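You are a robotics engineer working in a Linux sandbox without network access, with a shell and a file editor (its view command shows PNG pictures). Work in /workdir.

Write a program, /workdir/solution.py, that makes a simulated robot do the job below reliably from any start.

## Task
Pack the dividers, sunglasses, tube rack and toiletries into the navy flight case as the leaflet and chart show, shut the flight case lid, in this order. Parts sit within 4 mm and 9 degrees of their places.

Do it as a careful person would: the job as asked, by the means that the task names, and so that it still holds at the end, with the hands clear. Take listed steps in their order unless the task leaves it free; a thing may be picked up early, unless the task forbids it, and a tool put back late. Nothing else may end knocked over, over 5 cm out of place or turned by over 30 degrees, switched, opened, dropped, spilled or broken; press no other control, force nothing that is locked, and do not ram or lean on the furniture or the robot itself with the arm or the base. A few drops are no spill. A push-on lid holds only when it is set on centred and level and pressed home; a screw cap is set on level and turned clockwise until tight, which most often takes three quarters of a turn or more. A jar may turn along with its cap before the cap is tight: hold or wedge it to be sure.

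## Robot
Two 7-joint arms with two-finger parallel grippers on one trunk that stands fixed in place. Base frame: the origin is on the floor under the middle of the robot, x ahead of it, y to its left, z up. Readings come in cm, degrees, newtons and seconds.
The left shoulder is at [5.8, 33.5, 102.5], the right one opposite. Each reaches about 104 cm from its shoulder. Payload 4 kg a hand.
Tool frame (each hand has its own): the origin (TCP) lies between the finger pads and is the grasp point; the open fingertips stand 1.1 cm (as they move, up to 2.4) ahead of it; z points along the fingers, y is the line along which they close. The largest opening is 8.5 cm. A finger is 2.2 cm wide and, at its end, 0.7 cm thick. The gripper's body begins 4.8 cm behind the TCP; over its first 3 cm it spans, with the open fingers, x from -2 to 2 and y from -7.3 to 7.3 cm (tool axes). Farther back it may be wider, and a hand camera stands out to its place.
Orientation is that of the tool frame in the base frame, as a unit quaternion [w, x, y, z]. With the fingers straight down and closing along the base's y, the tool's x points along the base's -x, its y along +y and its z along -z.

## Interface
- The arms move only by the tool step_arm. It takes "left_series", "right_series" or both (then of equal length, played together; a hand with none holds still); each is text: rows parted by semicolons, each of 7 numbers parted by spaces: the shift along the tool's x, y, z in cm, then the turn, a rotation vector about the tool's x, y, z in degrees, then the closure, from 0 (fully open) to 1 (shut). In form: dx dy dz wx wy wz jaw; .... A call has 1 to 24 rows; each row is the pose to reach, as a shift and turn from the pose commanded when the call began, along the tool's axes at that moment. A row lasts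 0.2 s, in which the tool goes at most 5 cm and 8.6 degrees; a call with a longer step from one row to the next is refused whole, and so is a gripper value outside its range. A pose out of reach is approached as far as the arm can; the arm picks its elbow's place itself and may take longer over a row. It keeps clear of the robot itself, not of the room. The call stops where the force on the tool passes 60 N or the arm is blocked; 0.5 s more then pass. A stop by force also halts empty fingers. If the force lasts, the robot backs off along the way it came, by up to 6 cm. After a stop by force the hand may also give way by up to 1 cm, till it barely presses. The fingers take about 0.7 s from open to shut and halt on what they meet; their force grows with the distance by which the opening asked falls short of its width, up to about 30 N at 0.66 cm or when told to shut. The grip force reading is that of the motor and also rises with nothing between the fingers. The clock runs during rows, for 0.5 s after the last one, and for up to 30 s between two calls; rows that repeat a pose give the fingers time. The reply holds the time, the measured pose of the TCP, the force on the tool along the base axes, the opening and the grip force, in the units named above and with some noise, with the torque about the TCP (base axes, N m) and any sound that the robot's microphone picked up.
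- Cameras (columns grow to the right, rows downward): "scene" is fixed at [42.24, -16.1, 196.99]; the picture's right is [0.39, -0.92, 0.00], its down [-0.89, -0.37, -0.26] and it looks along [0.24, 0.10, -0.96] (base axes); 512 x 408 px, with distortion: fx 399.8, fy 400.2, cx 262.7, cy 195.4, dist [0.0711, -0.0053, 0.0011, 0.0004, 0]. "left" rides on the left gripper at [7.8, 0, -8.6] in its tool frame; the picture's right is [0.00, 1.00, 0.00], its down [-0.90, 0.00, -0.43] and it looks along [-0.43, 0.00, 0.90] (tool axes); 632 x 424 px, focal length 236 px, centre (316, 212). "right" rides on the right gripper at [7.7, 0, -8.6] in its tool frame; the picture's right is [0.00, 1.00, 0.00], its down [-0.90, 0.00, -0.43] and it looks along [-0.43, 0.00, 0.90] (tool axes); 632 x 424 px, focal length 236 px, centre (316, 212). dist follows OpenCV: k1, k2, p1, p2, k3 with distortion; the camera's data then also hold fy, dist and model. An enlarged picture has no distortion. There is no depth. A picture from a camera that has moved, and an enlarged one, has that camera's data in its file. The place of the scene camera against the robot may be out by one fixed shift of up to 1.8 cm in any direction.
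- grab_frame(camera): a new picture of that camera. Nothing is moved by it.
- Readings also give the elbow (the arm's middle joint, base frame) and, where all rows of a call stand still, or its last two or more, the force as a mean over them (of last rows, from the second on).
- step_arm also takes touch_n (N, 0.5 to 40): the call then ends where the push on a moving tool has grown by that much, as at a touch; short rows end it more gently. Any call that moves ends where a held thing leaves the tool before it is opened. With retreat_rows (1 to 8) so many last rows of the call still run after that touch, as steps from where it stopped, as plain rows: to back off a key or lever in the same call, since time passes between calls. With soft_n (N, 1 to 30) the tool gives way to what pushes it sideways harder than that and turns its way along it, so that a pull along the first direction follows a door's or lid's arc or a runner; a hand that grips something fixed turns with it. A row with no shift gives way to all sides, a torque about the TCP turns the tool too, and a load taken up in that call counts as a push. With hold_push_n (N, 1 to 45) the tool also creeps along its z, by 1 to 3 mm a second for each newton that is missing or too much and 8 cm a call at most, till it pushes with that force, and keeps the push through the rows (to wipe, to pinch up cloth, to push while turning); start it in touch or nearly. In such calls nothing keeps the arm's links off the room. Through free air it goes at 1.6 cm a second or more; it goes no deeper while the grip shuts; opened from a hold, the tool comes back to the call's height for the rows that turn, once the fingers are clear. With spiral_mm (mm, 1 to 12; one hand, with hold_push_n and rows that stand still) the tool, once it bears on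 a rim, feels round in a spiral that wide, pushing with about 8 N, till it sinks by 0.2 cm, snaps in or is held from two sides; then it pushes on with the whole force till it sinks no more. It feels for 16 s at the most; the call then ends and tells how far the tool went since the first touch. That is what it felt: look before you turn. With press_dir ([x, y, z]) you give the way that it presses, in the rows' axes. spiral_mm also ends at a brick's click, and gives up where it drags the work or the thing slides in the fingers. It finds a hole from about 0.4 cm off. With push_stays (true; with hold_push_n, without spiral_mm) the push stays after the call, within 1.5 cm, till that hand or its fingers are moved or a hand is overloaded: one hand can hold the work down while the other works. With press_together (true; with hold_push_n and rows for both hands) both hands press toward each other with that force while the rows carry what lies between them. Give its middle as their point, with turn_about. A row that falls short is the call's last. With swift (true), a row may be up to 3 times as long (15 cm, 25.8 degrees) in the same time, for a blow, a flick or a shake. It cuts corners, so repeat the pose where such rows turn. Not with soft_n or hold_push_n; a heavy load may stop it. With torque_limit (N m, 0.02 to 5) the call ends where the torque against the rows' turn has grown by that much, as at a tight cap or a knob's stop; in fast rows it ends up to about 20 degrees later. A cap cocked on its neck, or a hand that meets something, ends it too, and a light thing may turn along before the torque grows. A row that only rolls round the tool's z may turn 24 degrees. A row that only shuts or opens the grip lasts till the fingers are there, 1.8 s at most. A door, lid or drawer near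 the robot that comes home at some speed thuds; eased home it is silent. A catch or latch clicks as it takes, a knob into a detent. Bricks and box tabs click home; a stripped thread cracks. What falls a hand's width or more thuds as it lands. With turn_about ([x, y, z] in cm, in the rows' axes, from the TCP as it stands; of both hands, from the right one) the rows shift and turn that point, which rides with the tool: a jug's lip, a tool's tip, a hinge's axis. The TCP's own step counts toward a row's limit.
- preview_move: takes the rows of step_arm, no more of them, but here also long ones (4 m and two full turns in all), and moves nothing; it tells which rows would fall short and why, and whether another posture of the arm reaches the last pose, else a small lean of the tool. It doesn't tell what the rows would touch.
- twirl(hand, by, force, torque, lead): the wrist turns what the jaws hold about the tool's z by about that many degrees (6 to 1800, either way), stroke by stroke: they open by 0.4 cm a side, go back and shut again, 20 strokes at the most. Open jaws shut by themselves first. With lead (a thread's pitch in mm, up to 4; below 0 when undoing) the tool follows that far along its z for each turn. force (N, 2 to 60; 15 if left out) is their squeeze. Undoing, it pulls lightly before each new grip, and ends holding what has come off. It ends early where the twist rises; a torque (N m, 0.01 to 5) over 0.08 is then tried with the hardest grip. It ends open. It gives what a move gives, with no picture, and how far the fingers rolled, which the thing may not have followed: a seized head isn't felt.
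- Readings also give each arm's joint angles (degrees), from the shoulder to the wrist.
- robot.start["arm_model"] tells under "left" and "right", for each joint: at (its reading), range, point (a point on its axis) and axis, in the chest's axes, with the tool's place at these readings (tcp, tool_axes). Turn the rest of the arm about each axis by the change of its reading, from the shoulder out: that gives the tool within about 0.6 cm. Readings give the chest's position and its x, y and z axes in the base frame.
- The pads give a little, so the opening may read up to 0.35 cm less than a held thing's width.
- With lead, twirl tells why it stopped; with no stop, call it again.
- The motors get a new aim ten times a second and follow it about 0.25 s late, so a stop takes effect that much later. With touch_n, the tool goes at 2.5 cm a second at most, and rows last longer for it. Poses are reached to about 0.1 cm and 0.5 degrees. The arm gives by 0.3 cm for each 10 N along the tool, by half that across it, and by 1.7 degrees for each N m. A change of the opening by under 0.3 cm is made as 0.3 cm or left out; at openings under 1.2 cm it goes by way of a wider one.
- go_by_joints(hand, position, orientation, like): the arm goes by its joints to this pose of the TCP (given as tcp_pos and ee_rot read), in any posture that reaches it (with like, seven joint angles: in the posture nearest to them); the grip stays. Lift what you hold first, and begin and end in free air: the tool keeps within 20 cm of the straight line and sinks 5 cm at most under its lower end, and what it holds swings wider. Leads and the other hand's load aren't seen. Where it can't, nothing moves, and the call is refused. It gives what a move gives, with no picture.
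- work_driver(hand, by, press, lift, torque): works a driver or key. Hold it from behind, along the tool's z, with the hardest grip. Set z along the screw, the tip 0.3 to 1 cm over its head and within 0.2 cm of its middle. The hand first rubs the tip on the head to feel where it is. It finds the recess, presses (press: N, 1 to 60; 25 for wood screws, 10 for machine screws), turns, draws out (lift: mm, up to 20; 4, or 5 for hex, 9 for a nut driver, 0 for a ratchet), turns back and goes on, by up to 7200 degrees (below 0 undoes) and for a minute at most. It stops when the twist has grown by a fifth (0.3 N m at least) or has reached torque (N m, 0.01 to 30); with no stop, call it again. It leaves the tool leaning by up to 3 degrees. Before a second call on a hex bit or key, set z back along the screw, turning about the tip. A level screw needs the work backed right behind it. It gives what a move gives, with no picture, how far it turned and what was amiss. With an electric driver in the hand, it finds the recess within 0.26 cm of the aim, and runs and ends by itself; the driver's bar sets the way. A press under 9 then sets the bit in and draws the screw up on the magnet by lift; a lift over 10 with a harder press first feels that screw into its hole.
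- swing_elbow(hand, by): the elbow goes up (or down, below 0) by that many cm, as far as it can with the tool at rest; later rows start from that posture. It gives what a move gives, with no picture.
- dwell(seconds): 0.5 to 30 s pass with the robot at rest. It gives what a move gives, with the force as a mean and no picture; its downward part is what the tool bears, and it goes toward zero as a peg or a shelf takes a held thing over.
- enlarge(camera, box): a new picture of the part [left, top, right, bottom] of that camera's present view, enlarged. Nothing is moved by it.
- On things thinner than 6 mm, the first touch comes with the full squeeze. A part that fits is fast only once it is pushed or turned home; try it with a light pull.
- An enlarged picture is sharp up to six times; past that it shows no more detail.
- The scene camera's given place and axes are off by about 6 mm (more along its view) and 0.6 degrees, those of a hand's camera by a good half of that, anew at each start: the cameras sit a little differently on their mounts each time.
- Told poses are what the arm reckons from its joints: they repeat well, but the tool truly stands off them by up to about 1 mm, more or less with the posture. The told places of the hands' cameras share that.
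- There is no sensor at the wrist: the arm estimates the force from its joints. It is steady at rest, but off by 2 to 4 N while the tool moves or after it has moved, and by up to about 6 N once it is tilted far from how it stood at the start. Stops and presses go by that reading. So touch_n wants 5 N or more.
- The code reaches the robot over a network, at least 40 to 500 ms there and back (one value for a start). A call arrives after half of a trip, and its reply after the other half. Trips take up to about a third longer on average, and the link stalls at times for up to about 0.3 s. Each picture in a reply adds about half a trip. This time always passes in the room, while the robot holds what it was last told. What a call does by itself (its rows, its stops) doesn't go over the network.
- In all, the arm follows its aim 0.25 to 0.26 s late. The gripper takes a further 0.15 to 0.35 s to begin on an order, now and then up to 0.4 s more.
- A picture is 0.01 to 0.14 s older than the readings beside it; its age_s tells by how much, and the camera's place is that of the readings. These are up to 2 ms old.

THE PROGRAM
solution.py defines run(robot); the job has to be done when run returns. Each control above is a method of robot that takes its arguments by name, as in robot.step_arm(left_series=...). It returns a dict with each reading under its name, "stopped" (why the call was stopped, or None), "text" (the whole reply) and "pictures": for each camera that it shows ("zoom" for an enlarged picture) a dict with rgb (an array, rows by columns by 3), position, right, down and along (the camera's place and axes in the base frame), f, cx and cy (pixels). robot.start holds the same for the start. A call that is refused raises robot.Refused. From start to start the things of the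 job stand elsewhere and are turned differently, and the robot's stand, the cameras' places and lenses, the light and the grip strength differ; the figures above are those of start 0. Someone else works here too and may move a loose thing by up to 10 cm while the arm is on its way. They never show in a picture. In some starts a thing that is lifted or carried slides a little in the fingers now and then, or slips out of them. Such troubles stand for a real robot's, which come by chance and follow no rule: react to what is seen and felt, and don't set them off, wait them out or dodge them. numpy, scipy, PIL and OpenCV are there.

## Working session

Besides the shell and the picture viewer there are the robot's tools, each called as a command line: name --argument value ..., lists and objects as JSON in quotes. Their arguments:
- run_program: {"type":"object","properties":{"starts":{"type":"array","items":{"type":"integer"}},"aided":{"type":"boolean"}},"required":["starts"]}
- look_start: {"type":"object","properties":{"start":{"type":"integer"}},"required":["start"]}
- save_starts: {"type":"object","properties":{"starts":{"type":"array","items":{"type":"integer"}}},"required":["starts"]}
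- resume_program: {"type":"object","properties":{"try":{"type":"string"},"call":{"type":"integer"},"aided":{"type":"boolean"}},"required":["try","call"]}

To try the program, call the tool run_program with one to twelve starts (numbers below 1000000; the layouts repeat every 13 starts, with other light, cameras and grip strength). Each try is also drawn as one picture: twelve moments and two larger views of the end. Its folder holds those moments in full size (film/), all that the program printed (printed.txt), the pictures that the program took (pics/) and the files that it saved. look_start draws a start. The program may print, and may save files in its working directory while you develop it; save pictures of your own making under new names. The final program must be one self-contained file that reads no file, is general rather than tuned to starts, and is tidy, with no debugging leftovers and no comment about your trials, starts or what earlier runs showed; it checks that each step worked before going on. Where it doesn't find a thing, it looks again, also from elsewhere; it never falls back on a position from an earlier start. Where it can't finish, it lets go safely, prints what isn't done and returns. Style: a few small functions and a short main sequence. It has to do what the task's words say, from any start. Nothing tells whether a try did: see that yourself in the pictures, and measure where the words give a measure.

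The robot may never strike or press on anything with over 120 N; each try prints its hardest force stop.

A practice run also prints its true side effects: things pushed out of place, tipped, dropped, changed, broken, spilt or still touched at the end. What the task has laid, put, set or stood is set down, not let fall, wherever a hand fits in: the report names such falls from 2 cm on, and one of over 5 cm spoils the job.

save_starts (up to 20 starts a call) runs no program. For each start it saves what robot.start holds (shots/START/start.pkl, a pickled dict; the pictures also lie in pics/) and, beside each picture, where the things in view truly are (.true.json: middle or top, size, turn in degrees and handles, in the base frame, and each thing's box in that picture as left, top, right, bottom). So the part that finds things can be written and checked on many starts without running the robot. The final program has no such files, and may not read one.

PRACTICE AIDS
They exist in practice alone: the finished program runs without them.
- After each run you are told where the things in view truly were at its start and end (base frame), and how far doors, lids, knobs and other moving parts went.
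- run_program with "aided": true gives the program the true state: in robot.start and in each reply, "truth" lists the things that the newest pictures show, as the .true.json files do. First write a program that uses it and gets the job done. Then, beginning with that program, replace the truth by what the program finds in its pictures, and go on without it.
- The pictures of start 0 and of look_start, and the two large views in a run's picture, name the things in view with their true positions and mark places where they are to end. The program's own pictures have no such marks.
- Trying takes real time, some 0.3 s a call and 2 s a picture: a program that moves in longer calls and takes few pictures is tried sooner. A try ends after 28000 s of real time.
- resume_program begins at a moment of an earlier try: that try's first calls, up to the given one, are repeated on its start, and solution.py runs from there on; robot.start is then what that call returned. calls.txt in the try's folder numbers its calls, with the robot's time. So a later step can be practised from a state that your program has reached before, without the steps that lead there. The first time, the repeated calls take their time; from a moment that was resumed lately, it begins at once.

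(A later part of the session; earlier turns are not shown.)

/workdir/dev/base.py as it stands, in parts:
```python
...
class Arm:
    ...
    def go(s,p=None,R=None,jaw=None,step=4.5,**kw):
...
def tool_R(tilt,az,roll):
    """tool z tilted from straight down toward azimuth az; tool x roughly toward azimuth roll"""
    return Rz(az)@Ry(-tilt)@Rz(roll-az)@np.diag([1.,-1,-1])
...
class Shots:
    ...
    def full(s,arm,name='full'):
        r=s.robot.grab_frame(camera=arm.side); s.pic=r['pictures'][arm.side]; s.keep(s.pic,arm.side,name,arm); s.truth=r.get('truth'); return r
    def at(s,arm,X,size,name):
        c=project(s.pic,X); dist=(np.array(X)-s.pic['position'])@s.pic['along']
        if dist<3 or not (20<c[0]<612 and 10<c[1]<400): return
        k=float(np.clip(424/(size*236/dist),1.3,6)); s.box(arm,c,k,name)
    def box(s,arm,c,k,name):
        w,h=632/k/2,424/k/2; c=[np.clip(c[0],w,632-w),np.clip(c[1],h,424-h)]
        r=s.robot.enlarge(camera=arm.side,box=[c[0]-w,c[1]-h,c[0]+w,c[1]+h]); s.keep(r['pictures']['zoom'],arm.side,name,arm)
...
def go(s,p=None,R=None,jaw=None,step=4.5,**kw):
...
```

View /workdir/v/b.png

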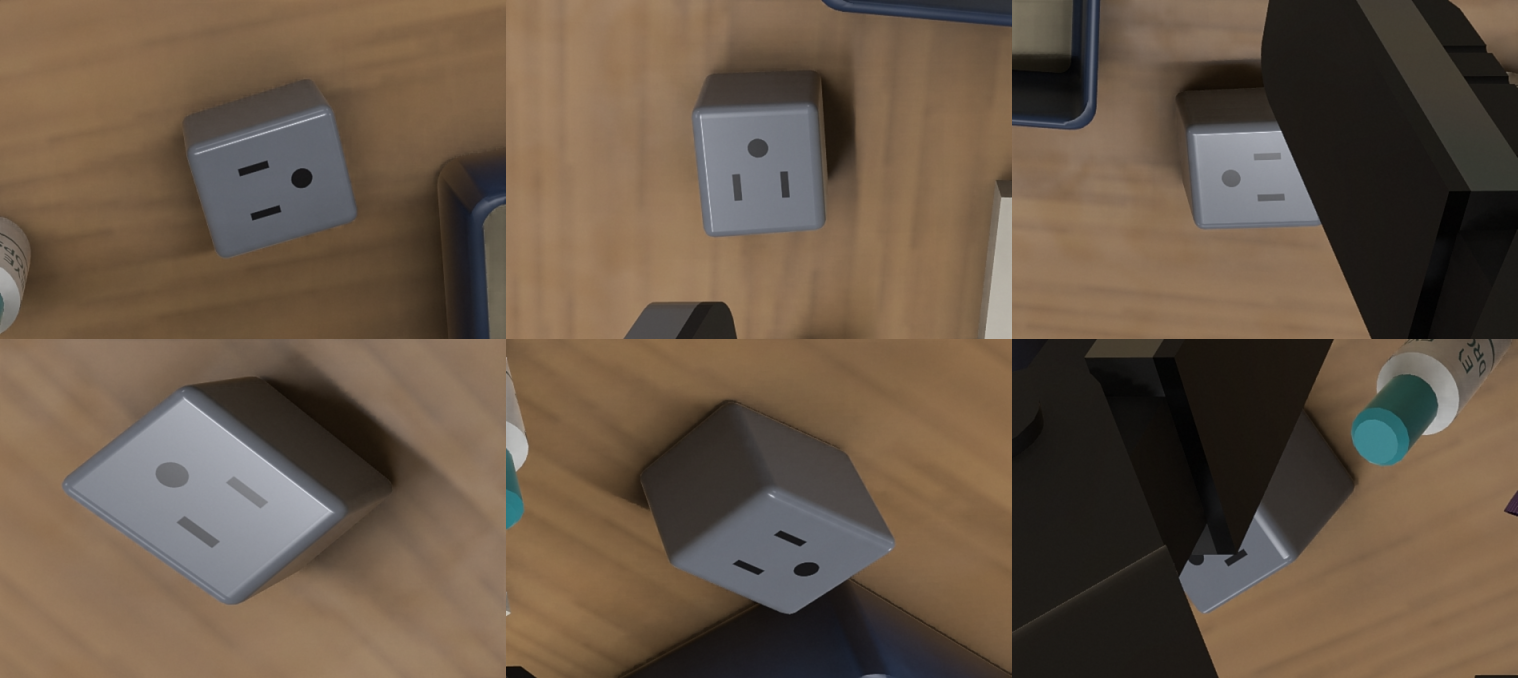

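```bash
cd /workdir; cat > solution.py <<'EOF'
import sys; sys.path.insert(0,'/workdir/dev')
from base import *
def run(robot):
    L=Arm(robot,'left'); R=Arm(robot,'right'); S=Shots(robot)
    L.go([40,32,112],tool_R(0,0,-170))
    L.go([40,32,112],tool_R(0,0,0))
    L.go([44,26,116],tool_R(62,-60,120)); print(L.last['text'])
    R.go([57,-3,103],tool_R(0,0,150))
    for roll in (120,75,30,-60):
        for w in ((8.5,4,2.4,1.1) if roll in(120,30) else (2.4,)):
            R.go(None,tool_R(0,0,roll),jaw=1-w/8.5); r=R.go(); r=R.go(); L.last=r
            print(roll,w,r['right_width'],r['right_gripper_force'],r['right_tcp_pos'])
            S.full(L,'full'); S.all[-1]['other']={k:v for k,v in r.items() if k.startswith('right')}
            S.at(L,[57,-3,108],18,'hand'); S.all[-1]['other']=S.all[-2]['other']
            if roll==120:
                S.full(R,'own'); S.box(R,[316,280],2.2,'ownz')
    S.full(L,'full')
EOF
```

```text
(no output)
```

run_program --starts '[10]'

```text
start 10: the program ran to its end; ended at 60 s after 65 calls; force stops 0; side effects: none; picture: runs/007_start10/film.png
truly, at the start (base frame, cm): tan divider middle [52.1, 30.5, 76.1], turned 61.0 degrees; tan divider middle [60.2, 27.0, 76.1], turned -90.0 degrees; tan divider middle [54.8, 8.9, 75.5], turned 90.0 degrees; folded white sunglasses middle [71.8, 41.4, 76.5], turned -12.0 degrees; folded green sunglasses middle [70.3, 24.4, 77.1], turned 95.0 degrees; folded yellow sunglasses middle [89.9, 22.1, 76.5], turned 55.0 degrees; cream tube rack middle [73.7, -24.6, 76.0], turned -90.0 degrees; sun cream tube middle [68.5, -42.3, 78.4], turned 26.0 degrees; night cream tube middle [55.9, -32.2, 78.1], turned 52.0 degrees; foot cream tube middle [66.4, -48.8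, 78.4], turned -140.0 degrees; face wash tube middle [84.7, -40.0, 78.1], turned -136.0 degrees; hand gel bottle middle [85.5, -47.2, 77.7], turned -166.0 degrees; perfume roller middle [72.3, -50.3, 77.6], turned 46.0 degrees; eye drop bottle middle [58.9, -27.0, 77.0], turned -164.0 degrees; mint tin middle [75.4, -36.7, 75.3], turned -5.0 degrees; earplug pot middle [57.3, -39.0, 75.5], turned 125.0 degrees
truly, at the end (base frame, cm): tan divider middle [52.1, 30.5, 76.1], turned 61.0 degrees; tan divider middle [60.2, 27.0, 76.1], turned -90.0 degrees; tan divider middle [54.8, 8.9, 75.5], turned 90.0 degrees; folded white sunglasses middle [71.8, 41.4, 76.5], turned -12.0 degrees; folded green sunglasses middle [70.3, 24.4, 77.1], turned 95.0 degrees; folded yellow sunglasses middle [89.9, 22.1, 76.5], turned 55.0 degrees; cream tube rack middle [73.7, -24.6, 76.0], turned -90.0 degrees; sun cream tube middle [68.5, -42.3, 78.4], turned 26.0 degrees; night cream tube middle [55.9, -32.2, 78.1], turned 52.0 degrees; foot cream tube middle [66.4, -48.8, 78.4], turned -140.0 degrees; face wash tube middle [84.7, -40.0, 78.1], turned -136.0 degrees; hand gel bottle middle [85.5, -47.2, 77.7], turned -166.0 degrees; perfume roller middle [72.3, -50.3, 77.6], turned 46.0 degrees; eye drop bottle middle [58.9, -27.0, 77.0], turned -164.0 degrees; mint tin middle [75.4, -36.7, 75.3], turned -5.0 degrees; earplug pot middle [57.3, -39.0, 75.5], turned 125.0 degrees
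time: 14.8
left_tcp_pos: [44.06, 26.05, 116.01]
left_ee_rot: [0.446, 0.428, 0.743, -0.257]
left_wrist_force: [0.7, 1.0, -0.6]
left_moment: [-0.12, 0.4, -0.22]
left_width: 8.53
left_gripper_force: 0.0
left_joint angles: [-7.7, 1.2, 27.8, 115.3, -63.0, 82.5, -64.0]
left_elbow: [7.1, 33.81, 144.51]
right_tcp_pos: [30.83, -21.55, 121.67]
right_ee_rot: [0.0, 0.0, 1.0, 0.0]
right_wrist_force: [0.5, -0.6, -0.3]
right_moment: [0.13, 0.1, 0.04]
right_width: 8.53
right_gripper_force: 0.0
right_joint angles: [63.0, -6.1, 33.0, 79.9, 3.4, 105.2, 150.8]
right_elbow: [4.7, -36.99, 144.39]
left joints allow a turn about the tool's z of: [230.0, -110.0]
chest position: [-0.0, 0.01, 102.48]
chest axes: [[1.0, 0.0, 0.0001], [0.0, 1.0, 0.0], [-0.0001, 0.0, 1.0]]
120 8.5 8.53 0.0 [56.98, -2.99, 103.01]
120 4 4.0 0.1 [56.98, -2.99, 103.02]
120 2.4 2.41 0.0 [56.98, -2.99, 103.02]
120 1.1 1.12 0.0 [56.98, -2.99, 103.02]
75 2.4 2.41 0.1 [56.96, -2.96, 103.03]
30 8.5 8.53 0.1 [56.99, -2.99, 103.02]
30 4 4.0 0.0 [56.99, -2.99, 103.02]
30 2.4 2.41 0.1 [56.99, -2.99, 103.02]
30 1.1 1.12 0.0 [56.99, -2.99, 103.02]
-60 2.4 2.41 0.1 [56.99, -2.98, 102.95]
```

```bash
cd /workdir; ls; ls dev runs v | head -100; cat solution.py; cat dev/base.py
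```

```text
dev
pics
runs
shots
solution.py
start0
v
dev:
__pycache__
ba.py
base.py
case_fit.pkl
case_fit2.pkl
data.py
f_case.py
f_case2.py
f_parts.py
f_parts2.py
kin.py
m_case.py
m_parts.py
meas.py
o_sun.py
ortho.py
parts_fit.pkl
parts_fit2.pkl
tile.py

runs:
002_start10
003_start10
004_start10
005_start10
006_start10
007_start10

v:
a.png
b.png
sc0.png
sc12.png
sc4.png
sc8.png
import sys; sys.path.insert(0,'/workdir/dev')
from base import *
def run(robot):
    L=Arm(robot,'left'); R=Arm(robot,'right'); S=Shots(robot)
    L.go([40,32,112],tool_R(0,0,-170))
    L.go([40,32,112],tool_R(0,0,0))
    L.go([44,26,116],tool_R(62,-60,120)); print(L.last['text'])
    R.go([57,-3,103],tool_R(0,0,150))
    for roll in (120,75,30,-60):
        for w in ((8.5,4,2.4,1.1) if roll in(120,30) else (2.4,)):
            R.go(None,tool_R(0,0,roll),jaw=1-w/8.5); r=R.go(); r=R.go(); L.last=r
            print(roll,w,r['right_width'],r['right_gripper_force'],r['right_tcp_pos'])
            S.full(L,'full'); S.all[-1]['other']={k:v for k,v in r.items() if k.startswith('right')}
            S.at(L,[57,-3,108],18,'hand'); S.all[-1]['other']=S.all[-2]['other']
            if roll==120:
                S.full(R,'own'); S.box(R,[316,280],2.2,'ownz')
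    S.full(L,'full')
import os, pickle, sys, time
import numpy as np, cv2
from scipy.spatial.transform import Rotation as Rot

def rot_of(q): return Rot.from_quat([q[1],q[2],q[3],q[0]]).as_matrix()
def quat_of(R):
    q=Rot.from_matrix(R).as_quat(); return [q[3],q[0],q[1],q[2]]
DOWN=np.diag([-1.,1,-1])
def Rz(a): return Rot.from_euler('z',a,degrees=True).as_matrix()
def Ry(a): return Rot.from_euler('y',a,degrees=True).as_matrix()
def Rx(a): return Rot.from_euler('x',a,degrees=True).as_matrix()
class Arm:
    def __init__(s,robot,side):
        s.robot=robot; s.side=side; s.last=robot.start
        s.p=np.array(robot.start[side+'_tcp_pos']); s.R=rot_of(robot.start[side+'_ee_rot']); s.jaw=1-min(robot.start[side+'_width'],8.5)/8.5
    def go(s,p=None,R=None,jaw=None,step=4.5,**kw):
        p=s.p if p is None else np.array(p,float); R=s.R if R is None else R
        if jaw is not None: s.jaw=jaw
        while True:
            d=s.R.T@(p-s.p); w=Rot.from_matrix(s.R.T@R).as_rotvec(degrees=True)
            n=int(max(1,np.ceil(np.linalg.norm(d)/step),np.ceil(np.linalg.norm(w)/8)))
            m=min(n,24)
            rows=';'.join(' '.join('%.4f'%v for v in [*(d*k/n),*(w*k/n),s.jaw]) for k in range(1,m+1))
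            r=s.robot.step_arm(**{s.side+'_series':rows},**kw); s.last=r
            s.p=s.p+s.R@d*m/n; s.R=s.R@Rot.from_rotvec(w*m/n,degrees=True).as_matrix()
            if r['stopped']:
                print('STOP',r['stopped']); s.p=np.array(r[s.side+'_tcp_pos']); s.R=rot_of(r[s.side+'_ee_rot']); return r
            if m==n: return r
def save(name,pic):
    cv2.imwrite(name+'.png',pic['rgb'][...,::-1]); pickle.dump(pic,open(name+'.pkl','wb'))
CAM_R=np.array([[0,-.9026,-.4305],[1,0,0],[0,-.4305,.9026]]); CAM_P=np.array([7.75,0,-8.6])
def tool_R(tilt,az,roll):
    """tool z tilted from straight down toward azimuth az; tool x roughly toward azimuth roll"""
    return Rz(az)@Ry(-tilt)@Rz(roll-az)@np.diag([1.,-1,-1])
def cam_pose(p,R): return p+R@CAM_P,R@CAM_R
def reach(side,p,R):
    S=np.array([6,33 if side=='left' else -33,102.48]); W=p-30.95*R[:,2]; d=np.linalg.norm(W-S)
    if d>73.3 or d<26: return None
    n=(W-S)/d; a=(42.08**2-31.43**2+d*d)/(2*d); up=np.array([0,0,1.])-n*n[2]; up/=np.linalg.norm(up)
    E=S+n*a+up*np.sqrt(42.08**2-a*a); f=(W-E)/31.43
    j6=np.degrees(np.arccos(f@R[:,2])); ax=np.cross(f,R[:,2]); 
    j7=np.degrees(np.arctan2(np.cross(ax,-R[:,1])@R[:,2],ax@-R[:,1]))
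    return d,j6,j7
def project(pic,X):
    d=np.asarray(X,float)-pic['position']; z=d@pic['along']
    return np.stack([pic['cx']+pic['f']*(d@pic['right'])/z,pic['cy']+pic['f']*(d@pic['down'])/z],-1)
class Shots:
    def __init__(s,robot): s.robot=robot; s.all=[]
    def keep(s,pic,side,name,arm):
        d={k:v for k,v in pic.items() if k!='rgb'}; d.update(side=side,name=name,file='s%03d.png'%len(s.all),reading={k:v for k,v in arm.last.items() if k.startswith(side)})
        cv2.imwrite(d['file'],pic['rgb'][...,::-1]); s.all.append(d); pickle.dump(s.all,open('shots.pkl','wb'))
    def full(s,arm,name='full'):
        r=s.robot.grab_frame(camera=arm.side); s.pic=r['pictures'][arm.side]; s.keep(s.pic,arm.side,name,arm); s.truth=r.get('truth'); return r
    def at(s,arm,X,size,name):
        c=project(s.pic,X); dist=(np.array(X)-s.pic['position'])@s.pic['along']
        if dist<3 or not (20<c[0]<612 and 10<c[1]<400): return
        k=float(np.clip(424/(size*236/dist),1.3,6)); s.box(arm,c,k,name)
    def box(s,arm,c,k,name):
        w,h=632/k/2,424/k/2; c=[np.clip(c[0],w,632-w),np.clip(c[1],h,424-h)]
        r=s.robot.enlarge(camera=arm.side,box=[c[0]-w,c[1]-h,c[0]+w,c[1]+h]); s.keep(r['pictures']['zoom'],arm.side,name,arm)
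FLIP=np.diag([1.,-1,-1])
def split(side,p,R):
    z=R[:,2]; ax=np.cross([0,0,-1.],z); ang=np.arctan2(np.linalg.norm(ax),-z[2]); sw=ax/(np.linalg.norm(ax)+1e-12)*ang
    T=Rot.from_rotvec(-sw).as_matrix()@R; roll=np.degrees(np.arctan2(T[1,0],T[0,0]))
    W=p-30.95*z; az=np.degrees(np.arctan2(W[1]-(33 if side=='left' else -33),W[0]-6))
    return sw,(roll-az+180)%360-180+az
def go(s,p=None,R=None,jaw=None,step=4.5,**kw):
    p=s.p if p is None else np.array(p,float); R=s.R if R is None else R
    if jaw is not None: s.jaw=jaw
    s0,r0=split(s.side,s.p,s.R); s1,r1=split(s.side,p,R)
    n=int(max(1,np.ceil(np.linalg.norm(p-s.p)/step),np.ceil((np.degrees(np.linalg.norm(s1-s0))+abs(r1-r0))/8)))
    path=[(s.p+(p-s.p)*t,Rot.from_rotvec(s0+(s1-s0)*t).as_matrix()@Rz(r0+(r1-r0)*t)@FLIP) for t in np.arange(1,n+1)/n]
    for i in range(0,n,20):
        rows=';'.join(' '.join('%.4f'%v for v in [*(s.R.T@(q-s.p)),*Rot.from_matrix(s.R.T@M).as_rotvec(degrees=True),s.jaw]) for q,M in path[i:i+20])
        r=s.robot.step_arm(**{s.side+'_series':rows},**kw); s.last=r
        s.p,s.R=path[i:i+20][-1]
        if r['stopped'] or 'out of reach' in r['text']:
            print('STOP',r['stopped'],[l for l in r['text'].split('\n') if 'reach' in l]); s.p=np.array(r[s.side+'_tcp_pos']); s.R=rot_of(r[s.side+'_ee_rot']); return r
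    return r
Arm.go=go
```

```bash
cd /workdir; cat dev/meas.py dev/m_case.py dev/m_parts.py dev/data.py dev/tile.py dev/kin.py
```

```text
"""dev only: fits shape parameters, object poses and camera stations to picture edges"""
from base import *
from data import *
from tile import tile
from scipy.spatial import ConvexHull
import itertools
np.set_printoptions(precision=3,suppress=True,linewidth=170)
def pose(p=(0,0,0),R=np.eye(3)):
    T=np.eye(4);T[:3,:3]=R;T[:3,3]=p;return T
def apply(T,X): return X@T[:3,:3].T+T[:3,3]
def box(x0,x1,y0,y1,z0,z1,c=0):
    P=np.array(list(itertools.product((x0,x1),(y0,y1),(z0,z1))),float)
    if not c: return P
    s=np.sign(P.mean(0)-P)
    return np.vstack([P+s*c*m for m in ([0,1,1],[1,0,1],[1,1,0])])
def ring(r,z,x=0,y=0,n=32,ry=None):
    a=np.arange(n)*2*np.pi/n; return np.c_[x+r*np.cos(a),y+(r if ry is None else ry)*np.sin(a),np.full(n,z)]
class Solid:
    """pieces: list of (corners, material, kind); kind 'flat' = closed loop drawn on an upward face"""
    def __init__(s,pieces,step=0.25,crease=True):
        s.pieces=pieces; s.V=np.vstack([p[0] for p in pieces]); s.planes=[]; E=[]; o=0
        for k,p in enumerate(pieces):
            V=p[0]
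            if len(p)>2:
                s.planes.append(None)
                for i in range(len(V)): E.append((o+i,o+(i+1)%len(V),k,p[2],p[2],True))
            else:
                h=ConvexHull(V); s.planes.append(np.unique(h.equations.round(5),axis=0))
                for f,nb in enumerate(h.neighbors):
                    for i,g in enumerate(nb):
                        d=h.equations[f,:3]@h.equations[g,:3]
                        if g>f and d<0.9999:
                            a,b=np.delete(h.simplices[f],i); E.append((o+a,o+b,k,h.equations[f,:3],h.equations[g,:3],crease and d<0.35))
            o+=len(V)
        I=[]
        for a,b,k,n1,n2,sh in E:
            n=max(1,int(np.linalg.norm(s.V[a]-s.V[b])/step))
            for t in (np.arange(n)+.5)/n: I.append((a,b,t,k,*n1,*n2,sh))
        I=np.array(I); s.a,s.b,s.t,s.k=I[:,0].astype(int),I[:,1].astype(int),I[:,2],I[:,3].astype(int); s.n1,s.n2,s.sharp=I[:,4:7],I[:,7:10],I[:,10]>0
        P=s.points(s.V); keep=np.ones(len(P),bool); mats=np.array([p[1] for p in pieces])
        for k,pl in enumerate(s.planes):
            if pl is None: continue
            d=(P@pl[:,:3].T+pl[:,3]).max(1)
            keep&=~((s.k!=k)&((d<-0.03)|((d<0.012)&(mats[s.k]==mats[k])&(s.n1!=s.n2).any(1))))
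        keep&=mats[s.k]!='none'
        for n in 'a b t k n1 n2 sharp'.split(): setattr(s,n,getattr(s,n)[keep])
        s.P=s.points(s.V); d=s.V[s.b]-s.V[s.a]; s.dir=d/np.linalg.norm(d,axis=1)[:,None]
    def points(s,V): return V[s.a]*(1-s.t[:,None])+V[s.b]*s.t[:,None]
    def hides(s,P,C):
        hit=np.zeros(len(P),bool)
        for pl in s.planes:
            if pl is None: continue
            a=P@pl[:,:3].T+pl[:,3]+0.025; b=pl[:,:3]@C+pl[:,3]+0.025
            t=a/(a-b+1e-12)
            hit|=~((a>0)&(b>0)).any(1)&(np.where(a>0,t,0).max(1)<np.where(b>0,t,1).min(1))
        return hit
def cam_T(p): 
    return pose(p['position'],Rot.from_matrix(np.stack([p['right'],p['down'],p['along']],1)).as_matrix())
def pix(v,T,X):
    Y=(X-T[:3,3])@T[:3,:3]; return Y[:,:2]/Y[:,2:]*v['f']+[v['cx'],v['cy']],Y[:,2]
def sample(im,q):
    q=(q-0.5).astype(np.float32); return cv2.remap(im,q[...,0],q[...,1],cv2.INTER_LINEAR,borderMode=cv2.BORDER_REPLICATE)
def visible(S,To,v,Tc,occ=()):
    C=apply(np.linalg.inv(To),Tc[:3,3]); w=C-S.P; f1=(S.n1*w).sum(1)>0; f2=(S.n2*w).sum(1)>0
    i=np.flatnonzero((f1!=f2)|(S.sharp&f1)); P=apply(To,S.P[i]); q,z=pix(v,Tc,P)
    h,wd=v['rgb'].shape[:2]; ok=(z>2)&(q[:,0]>4)&(q[:,0]<wd-4)&(q[:,1]>4)&(q[:,1]<h-4); i=i[ok]
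    i=i[~S.hides(S.P[i],C)]
    for S2,T2 in occ:
        Ti=np.linalg.inv(T2); i=i[~S2.hides(apply(Ti@To,S.P[i]),apply(Ti,Tc[:3,3]))]
    return i
def match(S,To,v,Tc,reach,occ=(),dark=True):
    i=visible(S,To,v,Tc,occ)
    if len(i)==0: return i,np.zeros((0,3)),np.zeros(0)
    if 'f32' not in v:
        v['f32']=cv2.GaussianBlur(np.log(v['rgb'].astype(np.float32)+25),(0,0),0.8)
    P=apply(To,S.P[i]); q,z=pix(v,Tc,P); q2,_=pix(v,Tc,P+0.02*S.dir[i]@To[:3,:3].T); t=q2-q; t/=np.linalg.norm(t,axis=1)[:,None]+1e-9; n=np.c_[-t[:,1],t[:,0]]
    sig=np.maximum(reach*v['f']/z,1.5); L=int(np.ceil(2*sig.max()))+2; s=np.arange(-L,L+1.)
    c=sum(sample(v['f32'],q[:,None]+s[None,:,None]*n[:,None]+k*t[:,None]) for k in (-2,0,2))/3
    g=np.linalg.norm(c[:,2:]-c[:,:-2],axis=2); s=s[1:-1]
    pk=(g[:,1:-1]>=g[:,2:])&(g[:,1:-1]>=g[:,:-2])&(abs(s[1:-1])<2*sig[:,None])
    sc=np.where(pk,np.sqrt(g[:,1:-1])*np.exp(-.5*(s[1:-1]/sig[:,None])**2),0); j=sc.argmax(1)+1; r=np.arange(len(i))
    a,b,cc=g[r,j-1],g[r,j],g[r,j+1]; off=s[j]+0.5*(a-cc)/(a-2*b+cc-1e-9)
    ok=(sc.max(1)>0)&(b>0.05)
    e=q+off[:,None]*n; ray=np.c_[(e-[v['cx'],v['cy']])/v['f'],np.ones(len(e))]; N=np.cross(ray,np.c_[t,np.zeros(len(e))]); N/=np.linalg.norm(N,axis=1)[:,None]
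    return i[ok],N[ok],np.minimum(b[ok]/0.2,1)
def nudge(T,d): return pose(T[:3,3]+d[:3],Rot.from_rotvec(d[3:]).as_matrix()@T[:3,:3])
class Obj:
    def __init__(s,name,make,par,T,views,sig=(1,1,1e-3,1e-4,1e-4,.2),fixed=(),step=.25,crease=True,share=None):
        s.name,s.make,s.par,s.T,s.views,s.sig,s.fixed,s.step,s.crease=name,make,par,T,views,np.array(sig),fixed,step,crease; s.T0=T.copy(); s.occ=[]
    def build(s): s.S=Solid(s.make(**s.par),s.step,s.crease)
def adjust(objs,shots,cams,cams0,reaches,cam_sig=(.3,.01),shape=True,verbose=True):
    """cams: station -> camera pose"""
    for reach in reaches:
        idx={};n=0
        for st in cams: idx['c',st]=n;n+=6
        for o in objs:
            o.build(); idx['o',o.name]=n;n+=6
            for k in o.par:
                if k not in o.fixed and shape and ('p',id(o.par),k) not in idx: idx['p',id(o.par),k]=n;n+=1
        H=np.zeros((n,n));g=np.zeros(n); allr=[]
        for o in objs:
            dP={}
            for k in o.par:
                if ('p',id(o.par),k) in idx:
                    p=dict(o.par);p[k]+=1e-3; dP[idx['p',id(o.par),k]]=(o.S.points(np.vstack([x[0] for x in o.make(**p)]))-o.S.P)/1e-3
            for vi in o.views:
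                v=shots[vi];Tc=cams[v['st']]; occ=[(x.S,x.T) for x in o.occ]+([(v['hand'],v['tool'])] if 'hand' in v else [])
                i,N,w=match(o.S,o.T,v,Tc,reach,occ)
                if len(i)==0: continue
                N=N@Tc[:3,:3].T;P=apply(o.T,o.S.P[i]);r=(N*(P-Tc[:3,3])).sum(1); allr.append(r)
                w=w/(1+(r/max(reach*.4,.015))**2)/0.05**2*o.step/.25*.2
                J=np.zeros((len(i),n));a=idx['c',v['st']];J[:,a:a+3]=-N;J[:,a+3:a+6]=-np.cross(P-Tc[:3,3],N)
                a=idx['o',o.name];J[:,a:a+3]=N;J[:,a+3:a+6]=np.cross(P-o.T[:3,3],N)
                for a,D in dP.items(): J[:,a]=(N@o.T[:3,:3]*D[i]).sum(1)
                H+=J.T@(J*w[:,None]);g+=J.T@(w*r)
        def prior(a,T,T0,sig):
            e=np.r_[T[:3,3]-T0[:3,3],Rot.from_matrix(T[:3,:3]@T0[:3,:3].T).as_rotvec()]
            H[a:a+6,a:a+6]+=np.diag(1/sig**2);g[a:a+6]+=e/sig**2
        for st in cams: prior(idx['c',st],cams[st],cams0[st],np.repeat(cam_sig,3))
        for o in objs: prior(idx['o',o.name],o.T,o.T0,o.sig)
        d=-np.linalg.solve(H+np.eye(n)*20,g)
        for st in cams: a=idx['c',st];cams[st]=nudge(cams[st],d[a:a+6])
        done=set()
        for o in objs:
            a=idx['o',o.name];o.T=nudge(o.T,d[a:a+6])
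            for k in o.par:
                key=('p',id(o.par),k)
                if key in idx and key not in done: o.par[k]+=d[idx[key]]; done.add(key)
        r=np.concatenate(allr)
        if verbose: print('reach',reach,'n',len(r),'median',np.median(abs(r)).round(4))
    for o in objs: o.build()
def draw(objs,v,Tc,k=1,gain=1.3):
    im=cv2.resize(np.clip(v['rgb'][...,::-1]*gain,0,255).astype(np.uint8),None,fx=k,fy=k,interpolation=cv2.INTER_CUBIC)
    for o in objs:
        if not hasattr(o,'S'): o.build()
        i=visible(o.S,o.T,v,Tc,[(x.S,x.T) for x in o.occ]+([(v['hand'],v['tool'])] if 'hand' in v else [])); q,_=pix(v,Tc,apply(o.T,o.S.P[i]))
        for p in q: cv2.circle(im,(int((p[0]*k-.5)*16),int((p[1]*k-.5)*16)),14,(0,0,255),-1,cv2.LINE_AA,4)
    return im
def stations(S):
    st=-1;cams={}
    for s in S:
        if s['name']=='full': st+=1; cams[st]=cam_T(s)
        s['st']=st; r=s['reading']; s['tool']=pose(r[s['side']+'_tcp_pos'],rot_of(r[s['side']+'_ee_rot'])); s['width']=r[s['side']+'_width']
    return cams
def report(o):
    print(o.name,o.T[:3,3],Rot.from_matrix(o.T[:3,:3]).as_euler('xyz',degrees=True),{k:round(float(v),3) for k,v in o.par.items()})
def rough_hand():
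    P=[(box(-2.2,2.2,-7.5,7.5,-14,-4.6),'none')]
    for s in (1,-1):
        P.append((box(-1.5,1.5,s*3.9,s*5.6,-3,1.5),'none')); P.append((box(-2.2,2.2,s*3.6,s*7.8,-5,-1.8),'none'))
    return Solid(P)
from meas import *
def wall(x0,x1,y0,y1,z0,z1,c,axis):
    """box with rounded long edges"""
    P=[]
    a=np.radians([0,30,60,90]); 
    for sy,yy in ((1,y0),(-1,y1)):
        for sz,zz in ((1,z0),(-1,z1)):
            for t in a:
                for xx in (x0,x1): P.append((xx,yy+sy*c*(1-np.cos(t)),zz+sz*c*(1-np.sin(t))))
    P=np.array(P); return P if axis==0 else P[:,[1,0,2]]
def case(L,W,H,t,c,fl,lx,ly,py,pt,ph,ix,iz,rx,y1,y2,y3,r1,r2,sq,s0,ds,gap,rt,rl,rh,hy,hl,hx,hz):
    P=[(wall(-L+.5,L-.5,W-t,W,0,H,c,0),'navy'),(wall(-L+.5,L-.5,-W,-W+t,0,H,c,0),'navy'),(wall(-W+.5,W-.5,L-t,L,0,H,c,1),'navy'),(wall(-W+.5,W-.5,-L,-L+t,0,H,c,1),'navy'),
       (box(-L+.2,L-.2,-W+.2,W-.2,0.1,fl-.1),'none')]
    P+=[(np.array([[lx,ly,fl],[-lx,ly,fl],[-lx,-ly,fl],[lx,-ly,fl]]),'beige',(0,0,1))]
    P+=[(box(-L+t,L-t,py-pt,py+pt,fl-.2,ph),'beige'),(box(-L+t,ix,py+pt,W-t,fl-.2,iz),'beige')]
    P+=[(ring(r1,iz,rx,y1),'beige',(0,0,1)),(ring(r2,iz,rx,y2),'beige',(0,0,1)),(np.array([[rx+a*hy,y3+b*sq,iz] for a,b in ((1,1),(1,-1),(-1,-1),(-1,1))]),'beige',(0,0,1))]
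    for k in range(3):
        for s in (1,-1):
            x=s0+k*ds+s*(gap+rt)
            P+=[(box(x-rt,x+rt,py+pt,py+pt+rl,fl-.2,rh),'navy'),(box(x-rt,x+rt,W-t-rl,W-t,fl-.2,rh),'navy')]
    return P
def lid(L,W,D,t,c,z0,li,lx,ly,x0,tw,t0,t1,tt):
    # frame: hinge at the origin, shut lid lies along -x
    cx=-L-x0
    P=[(wall(-L+.5,L-.5,W-t,W,z0,D,c,0)+[cx,0,0],'navy'),(wall(-L+.5,L-.5,-W,-W+t,z0,D,c,0)+[cx,0,0],'navy'),(wall(-W+.5,W-.5,L-t,L,z0,D,c,1)+[cx,0,0],'navy'),(wall(-W+.5,W-.5,-L,-L+t,z0,D,c,1)+[cx,0,0],'navy'),
       (box(-L+.2,L-.2,-W+.2,W-.2,li+.1,D-.05)+[cx,0,0],'none'),(np.array([[lx,ly,li],[-lx,ly,li],[-lx,-ly,li],[lx,-ly,li]])+[cx,0,0],'beige',(0,0,-1)),
       (box(cx-L-tt,cx-L,-tw,tw,t0,t1,.08),'tan')]
    return P
if __name__=='__main__':
    S=load('006_start10'); cams=stations(S); cams0={k:v.copy() for k,v in cams.items()}
    hand=rough_hand()
    for s in S: s['hand']=hand
    par=dict(L=9.7,W=13.5,H=3.7,t=.5,c=.2,fl=.6,lx=9.1,ly=12.9,py=-2.7,pt=.2,ph=3.5,ix=-3.0,iz=1.6,rx=-6.2,y1=10.4,y2=5.4,y3=.2,r1=2.1,r2=1.7,sq=1.85,s0=-.9,ds=3.5,gap=.27,rt=.15,rl=.4,rh=3.2,hy=0,hl=0,hx=0,hz=0)
    cv=[i for i,s in enumerate(S) if s['name'].startswith('case')]
    C=Obj('case',case,par,pose([67.95,0.05,74]),cv,sig=(1,1,1e-3,1e-4,1e-4,.1),step=.4)
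    lp=dict(L=9.7,W=13.5,D=6.5,t=.5,c=.2,z0=0.,li=5.9,lx=9.1,ly=12.9,x0=.2,tw=2,t0=.2,t1=2.4,tt=.4)
    Ld=Obj('lid',lid,lp,pose([77.85,.05,77.7],Ry(100)),[i for i,s in enumerate(S) if s['name'] in('lid','case','full')],sig=(1,1,1,1e-3,.2,.1),step=.5,fixed=('x0','z0'))
    tile([draw([C,Ld],S[i],cams[S[i]['st']]) for i in (1,29,100,118,14,99)],2,'../v/a.png')
from meas import *
def divider(bl,t,h,c,tl,tt,z0,z1):
    return [(box(-bl,bl,-t,t,0,h,c),'tan'),(box(bl-.05,tl,-tt,tt,z0,z1),'tan'),(box(-tl,-bl+.05,-tt,tt,z0,z1),'tan')]
def rack(L,W,h,x1,x2,y,r,hl,ht,hh,c):
    return [(box(-L,L,-W,W,0,h),'cream'),(box(-hl,hl,-ht,ht,h-.2,hh,c),'cream')]+[(ring(r,h,x,yy),'cream',(0,0,1)) for x in(-x2,-x1,x1,x2) for yy in(-y,y)]
def tube(r,ch,H,w,t,r1,a2,b2,a3,b3,c):
    z2=ch+(H-ch)/3;z3=ch+(H-ch)*2/3
    return [(np.vstack([ring(r-c,0),ring(r,c),ring(r,ch)]),'cap'),(np.vstack([ring(r1,ch),ring(a2,z2,ry=b2),ring(a3,z3,ry=b3),ring(w,H,ry=t,n=8)]),'body')]
def bottle(r,h1,h2,r2,rc,H,c):
    return [(np.vstack([ring(r-.08,0),ring(r,.08),ring(r,h1),ring(r2,h2)]),'body'),(np.vstack([ring(rc,h2),ring(rc,H-c),ring(rc-c,H)]),'cap')]
def pot(r,H,c,rl):
    return [(np.vstack([ring(r,0),ring(r,H-c),ring(r-c,H)]),'body'),(ring(rl,H),'top',(0,0,1))]
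def plug(a,b,H,c,px,pr,sx,sy,sl,sw):
    return [(box(-a,a,-b,b,0,H,c),'grey'),(ring(pr,H,px,0,12),'dark',(0,0,1))]+[(np.array([[sx+i*sl,y+j*sw,H] for i,j in((1,1),(1,-1),(-1,-1),(-1,1))]),'dark',(0,0,1)) for y in(sy,-sy)]
def oval(cx,a,b,y,e,cz=2.5,n=28):
    t=(np.arange(n)+.5)*2*np.pi/n; return np.c_[cx+a*np.sign(np.cos(t))*abs(np.cos(t))**e,np.full(n,y),cz+b*np.sign(np.sin(t))*abs(np.sin(t))**e]
def slab(pts,y0,y1): return np.array([(x,y,z) for x,z in pts for y in(y0,y1)])
def glasses(cx,a,b,cz,e,rr,la,lb,yf,bx,bz0,bz1,hx,X,hz0,hz1,y1,y2,tt,tz0,tz1,kx,kz0,kz1,mx,mz,ex,ez,fx):
    P=[]
    for s,y in((1,y2),(-1,y1)):
        P+=[(np.vstack([oval(s*cx,a,b,yf+rr*.6,e,cz),oval(s*cx,a,b,yf+rr*1.4,e,cz),oval(s*cx,a-rr*.7,b-rr*.7,yf,e,cz),oval(s*cx,a-rr*.7,b-rr*.7,yf+2*rr,e,cz)]),'frame')]
        P+=[(box(s*hx,s*X,yf,y-.03,hz0,hz1,.05),'frame'),(slab([(s*X,tz0),(s*X,tz1),(-s*kx,kz1),(-s*(kx-.2),kz0)],y,y+tt),'frame'),
            (slab([(-s*kx,kz1),(-s*(kx-.2),kz0),(-s*mx,mz),(-s*(mx-.4),mz-.65)],y,y+tt),'frame'),(slab([(-s*mx,mz),(-s*(mx-.4),mz-.65),(-s*ex,ez),(-s*ex,0),(-s*fx,0)],y,y+tt),'frame')]
    return P+[(box(-bx,bx,yf,yf+2*rr-.03,bz0,bz1,.05),'frame')]
import pickle,cv2,numpy as np
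def load(run,img=True):
    S=pickle.load(open(f'/workdir/runs/{run}/shots.pkl','rb'))
    for s in S:
        s['path']=f'/workdir/runs/{run}/'+s['file']
        if img: s['rgb']=cv2.imread(s['path'])[...,::-1].copy()
    return S
import cv2,numpy as np,sys
def tile(ims,cols=2,out='v/a.png',scale=1,flip=False):
    ims=[cv2.imread(i) if isinstance(i,str) else i for i in ims]
    if flip: ims=[i[::-1,::-1] for i in ims]
    if scale!=1: ims=[cv2.resize(np.ascontiguousarray(i),None,fx=scale,fy=scale,interpolation=cv2.INTER_AREA if scale<1 else cv2.INTER_CUBIC) for i in ims]
    h=max(i.shape[0] for i in ims);w=max(i.shape[1] for i in ims)
    rows=-(-len(ims)//cols); o=np.zeros((rows*h,cols*w,3),np.uint8)
    for k,i in enumerate(ims): o[k//cols*h:k//cols*h+i.shape[0],k%cols*w:k%cols*w+i.shape[1]]=i
    cv2.imwrite(out,o)
if __name__=='__main__':
    a=sys.argv[1:]; tile(a[4:],int(a[1]),a[0],float(a[2]),a[3]=='1')
import numpy as np, pickle
from scipy.spatial.transform import Rotation as Rot
def fk(model,q):
    R=np.eye(3); t=np.zeros(3); pts=[];axs=[]
    for a0,qq,p,ax in zip(model['at'],q,model['point'],model['axis']):
        p=np.array(p);ax=np.array(ax)
        pts.append(R@p+t);axs.append(R@ax)
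        r=Rot.from_rotvec(ax*np.radians(qq-a0)).as_matrix()
        t=R@(p-r@p)+t; R=R@r
    return R@np.array(model['tcp'])+t, R@np.array(model['tool_axes']).T, np.array(pts),np.array(axs)
if __name__=='__main__':
    np.set_printoptions(precision=2,suppress=True)
    for s in (0,7):
      d=pickle.load(open(f'shots/{s}/start.pkl','rb'))
      for side in ('left','right'):
        p,R,pts,axs=fk(d['arm_model'][side],[0]*7)
        print(side,p);print(R);print(np.hstack([pts,axs]))
```

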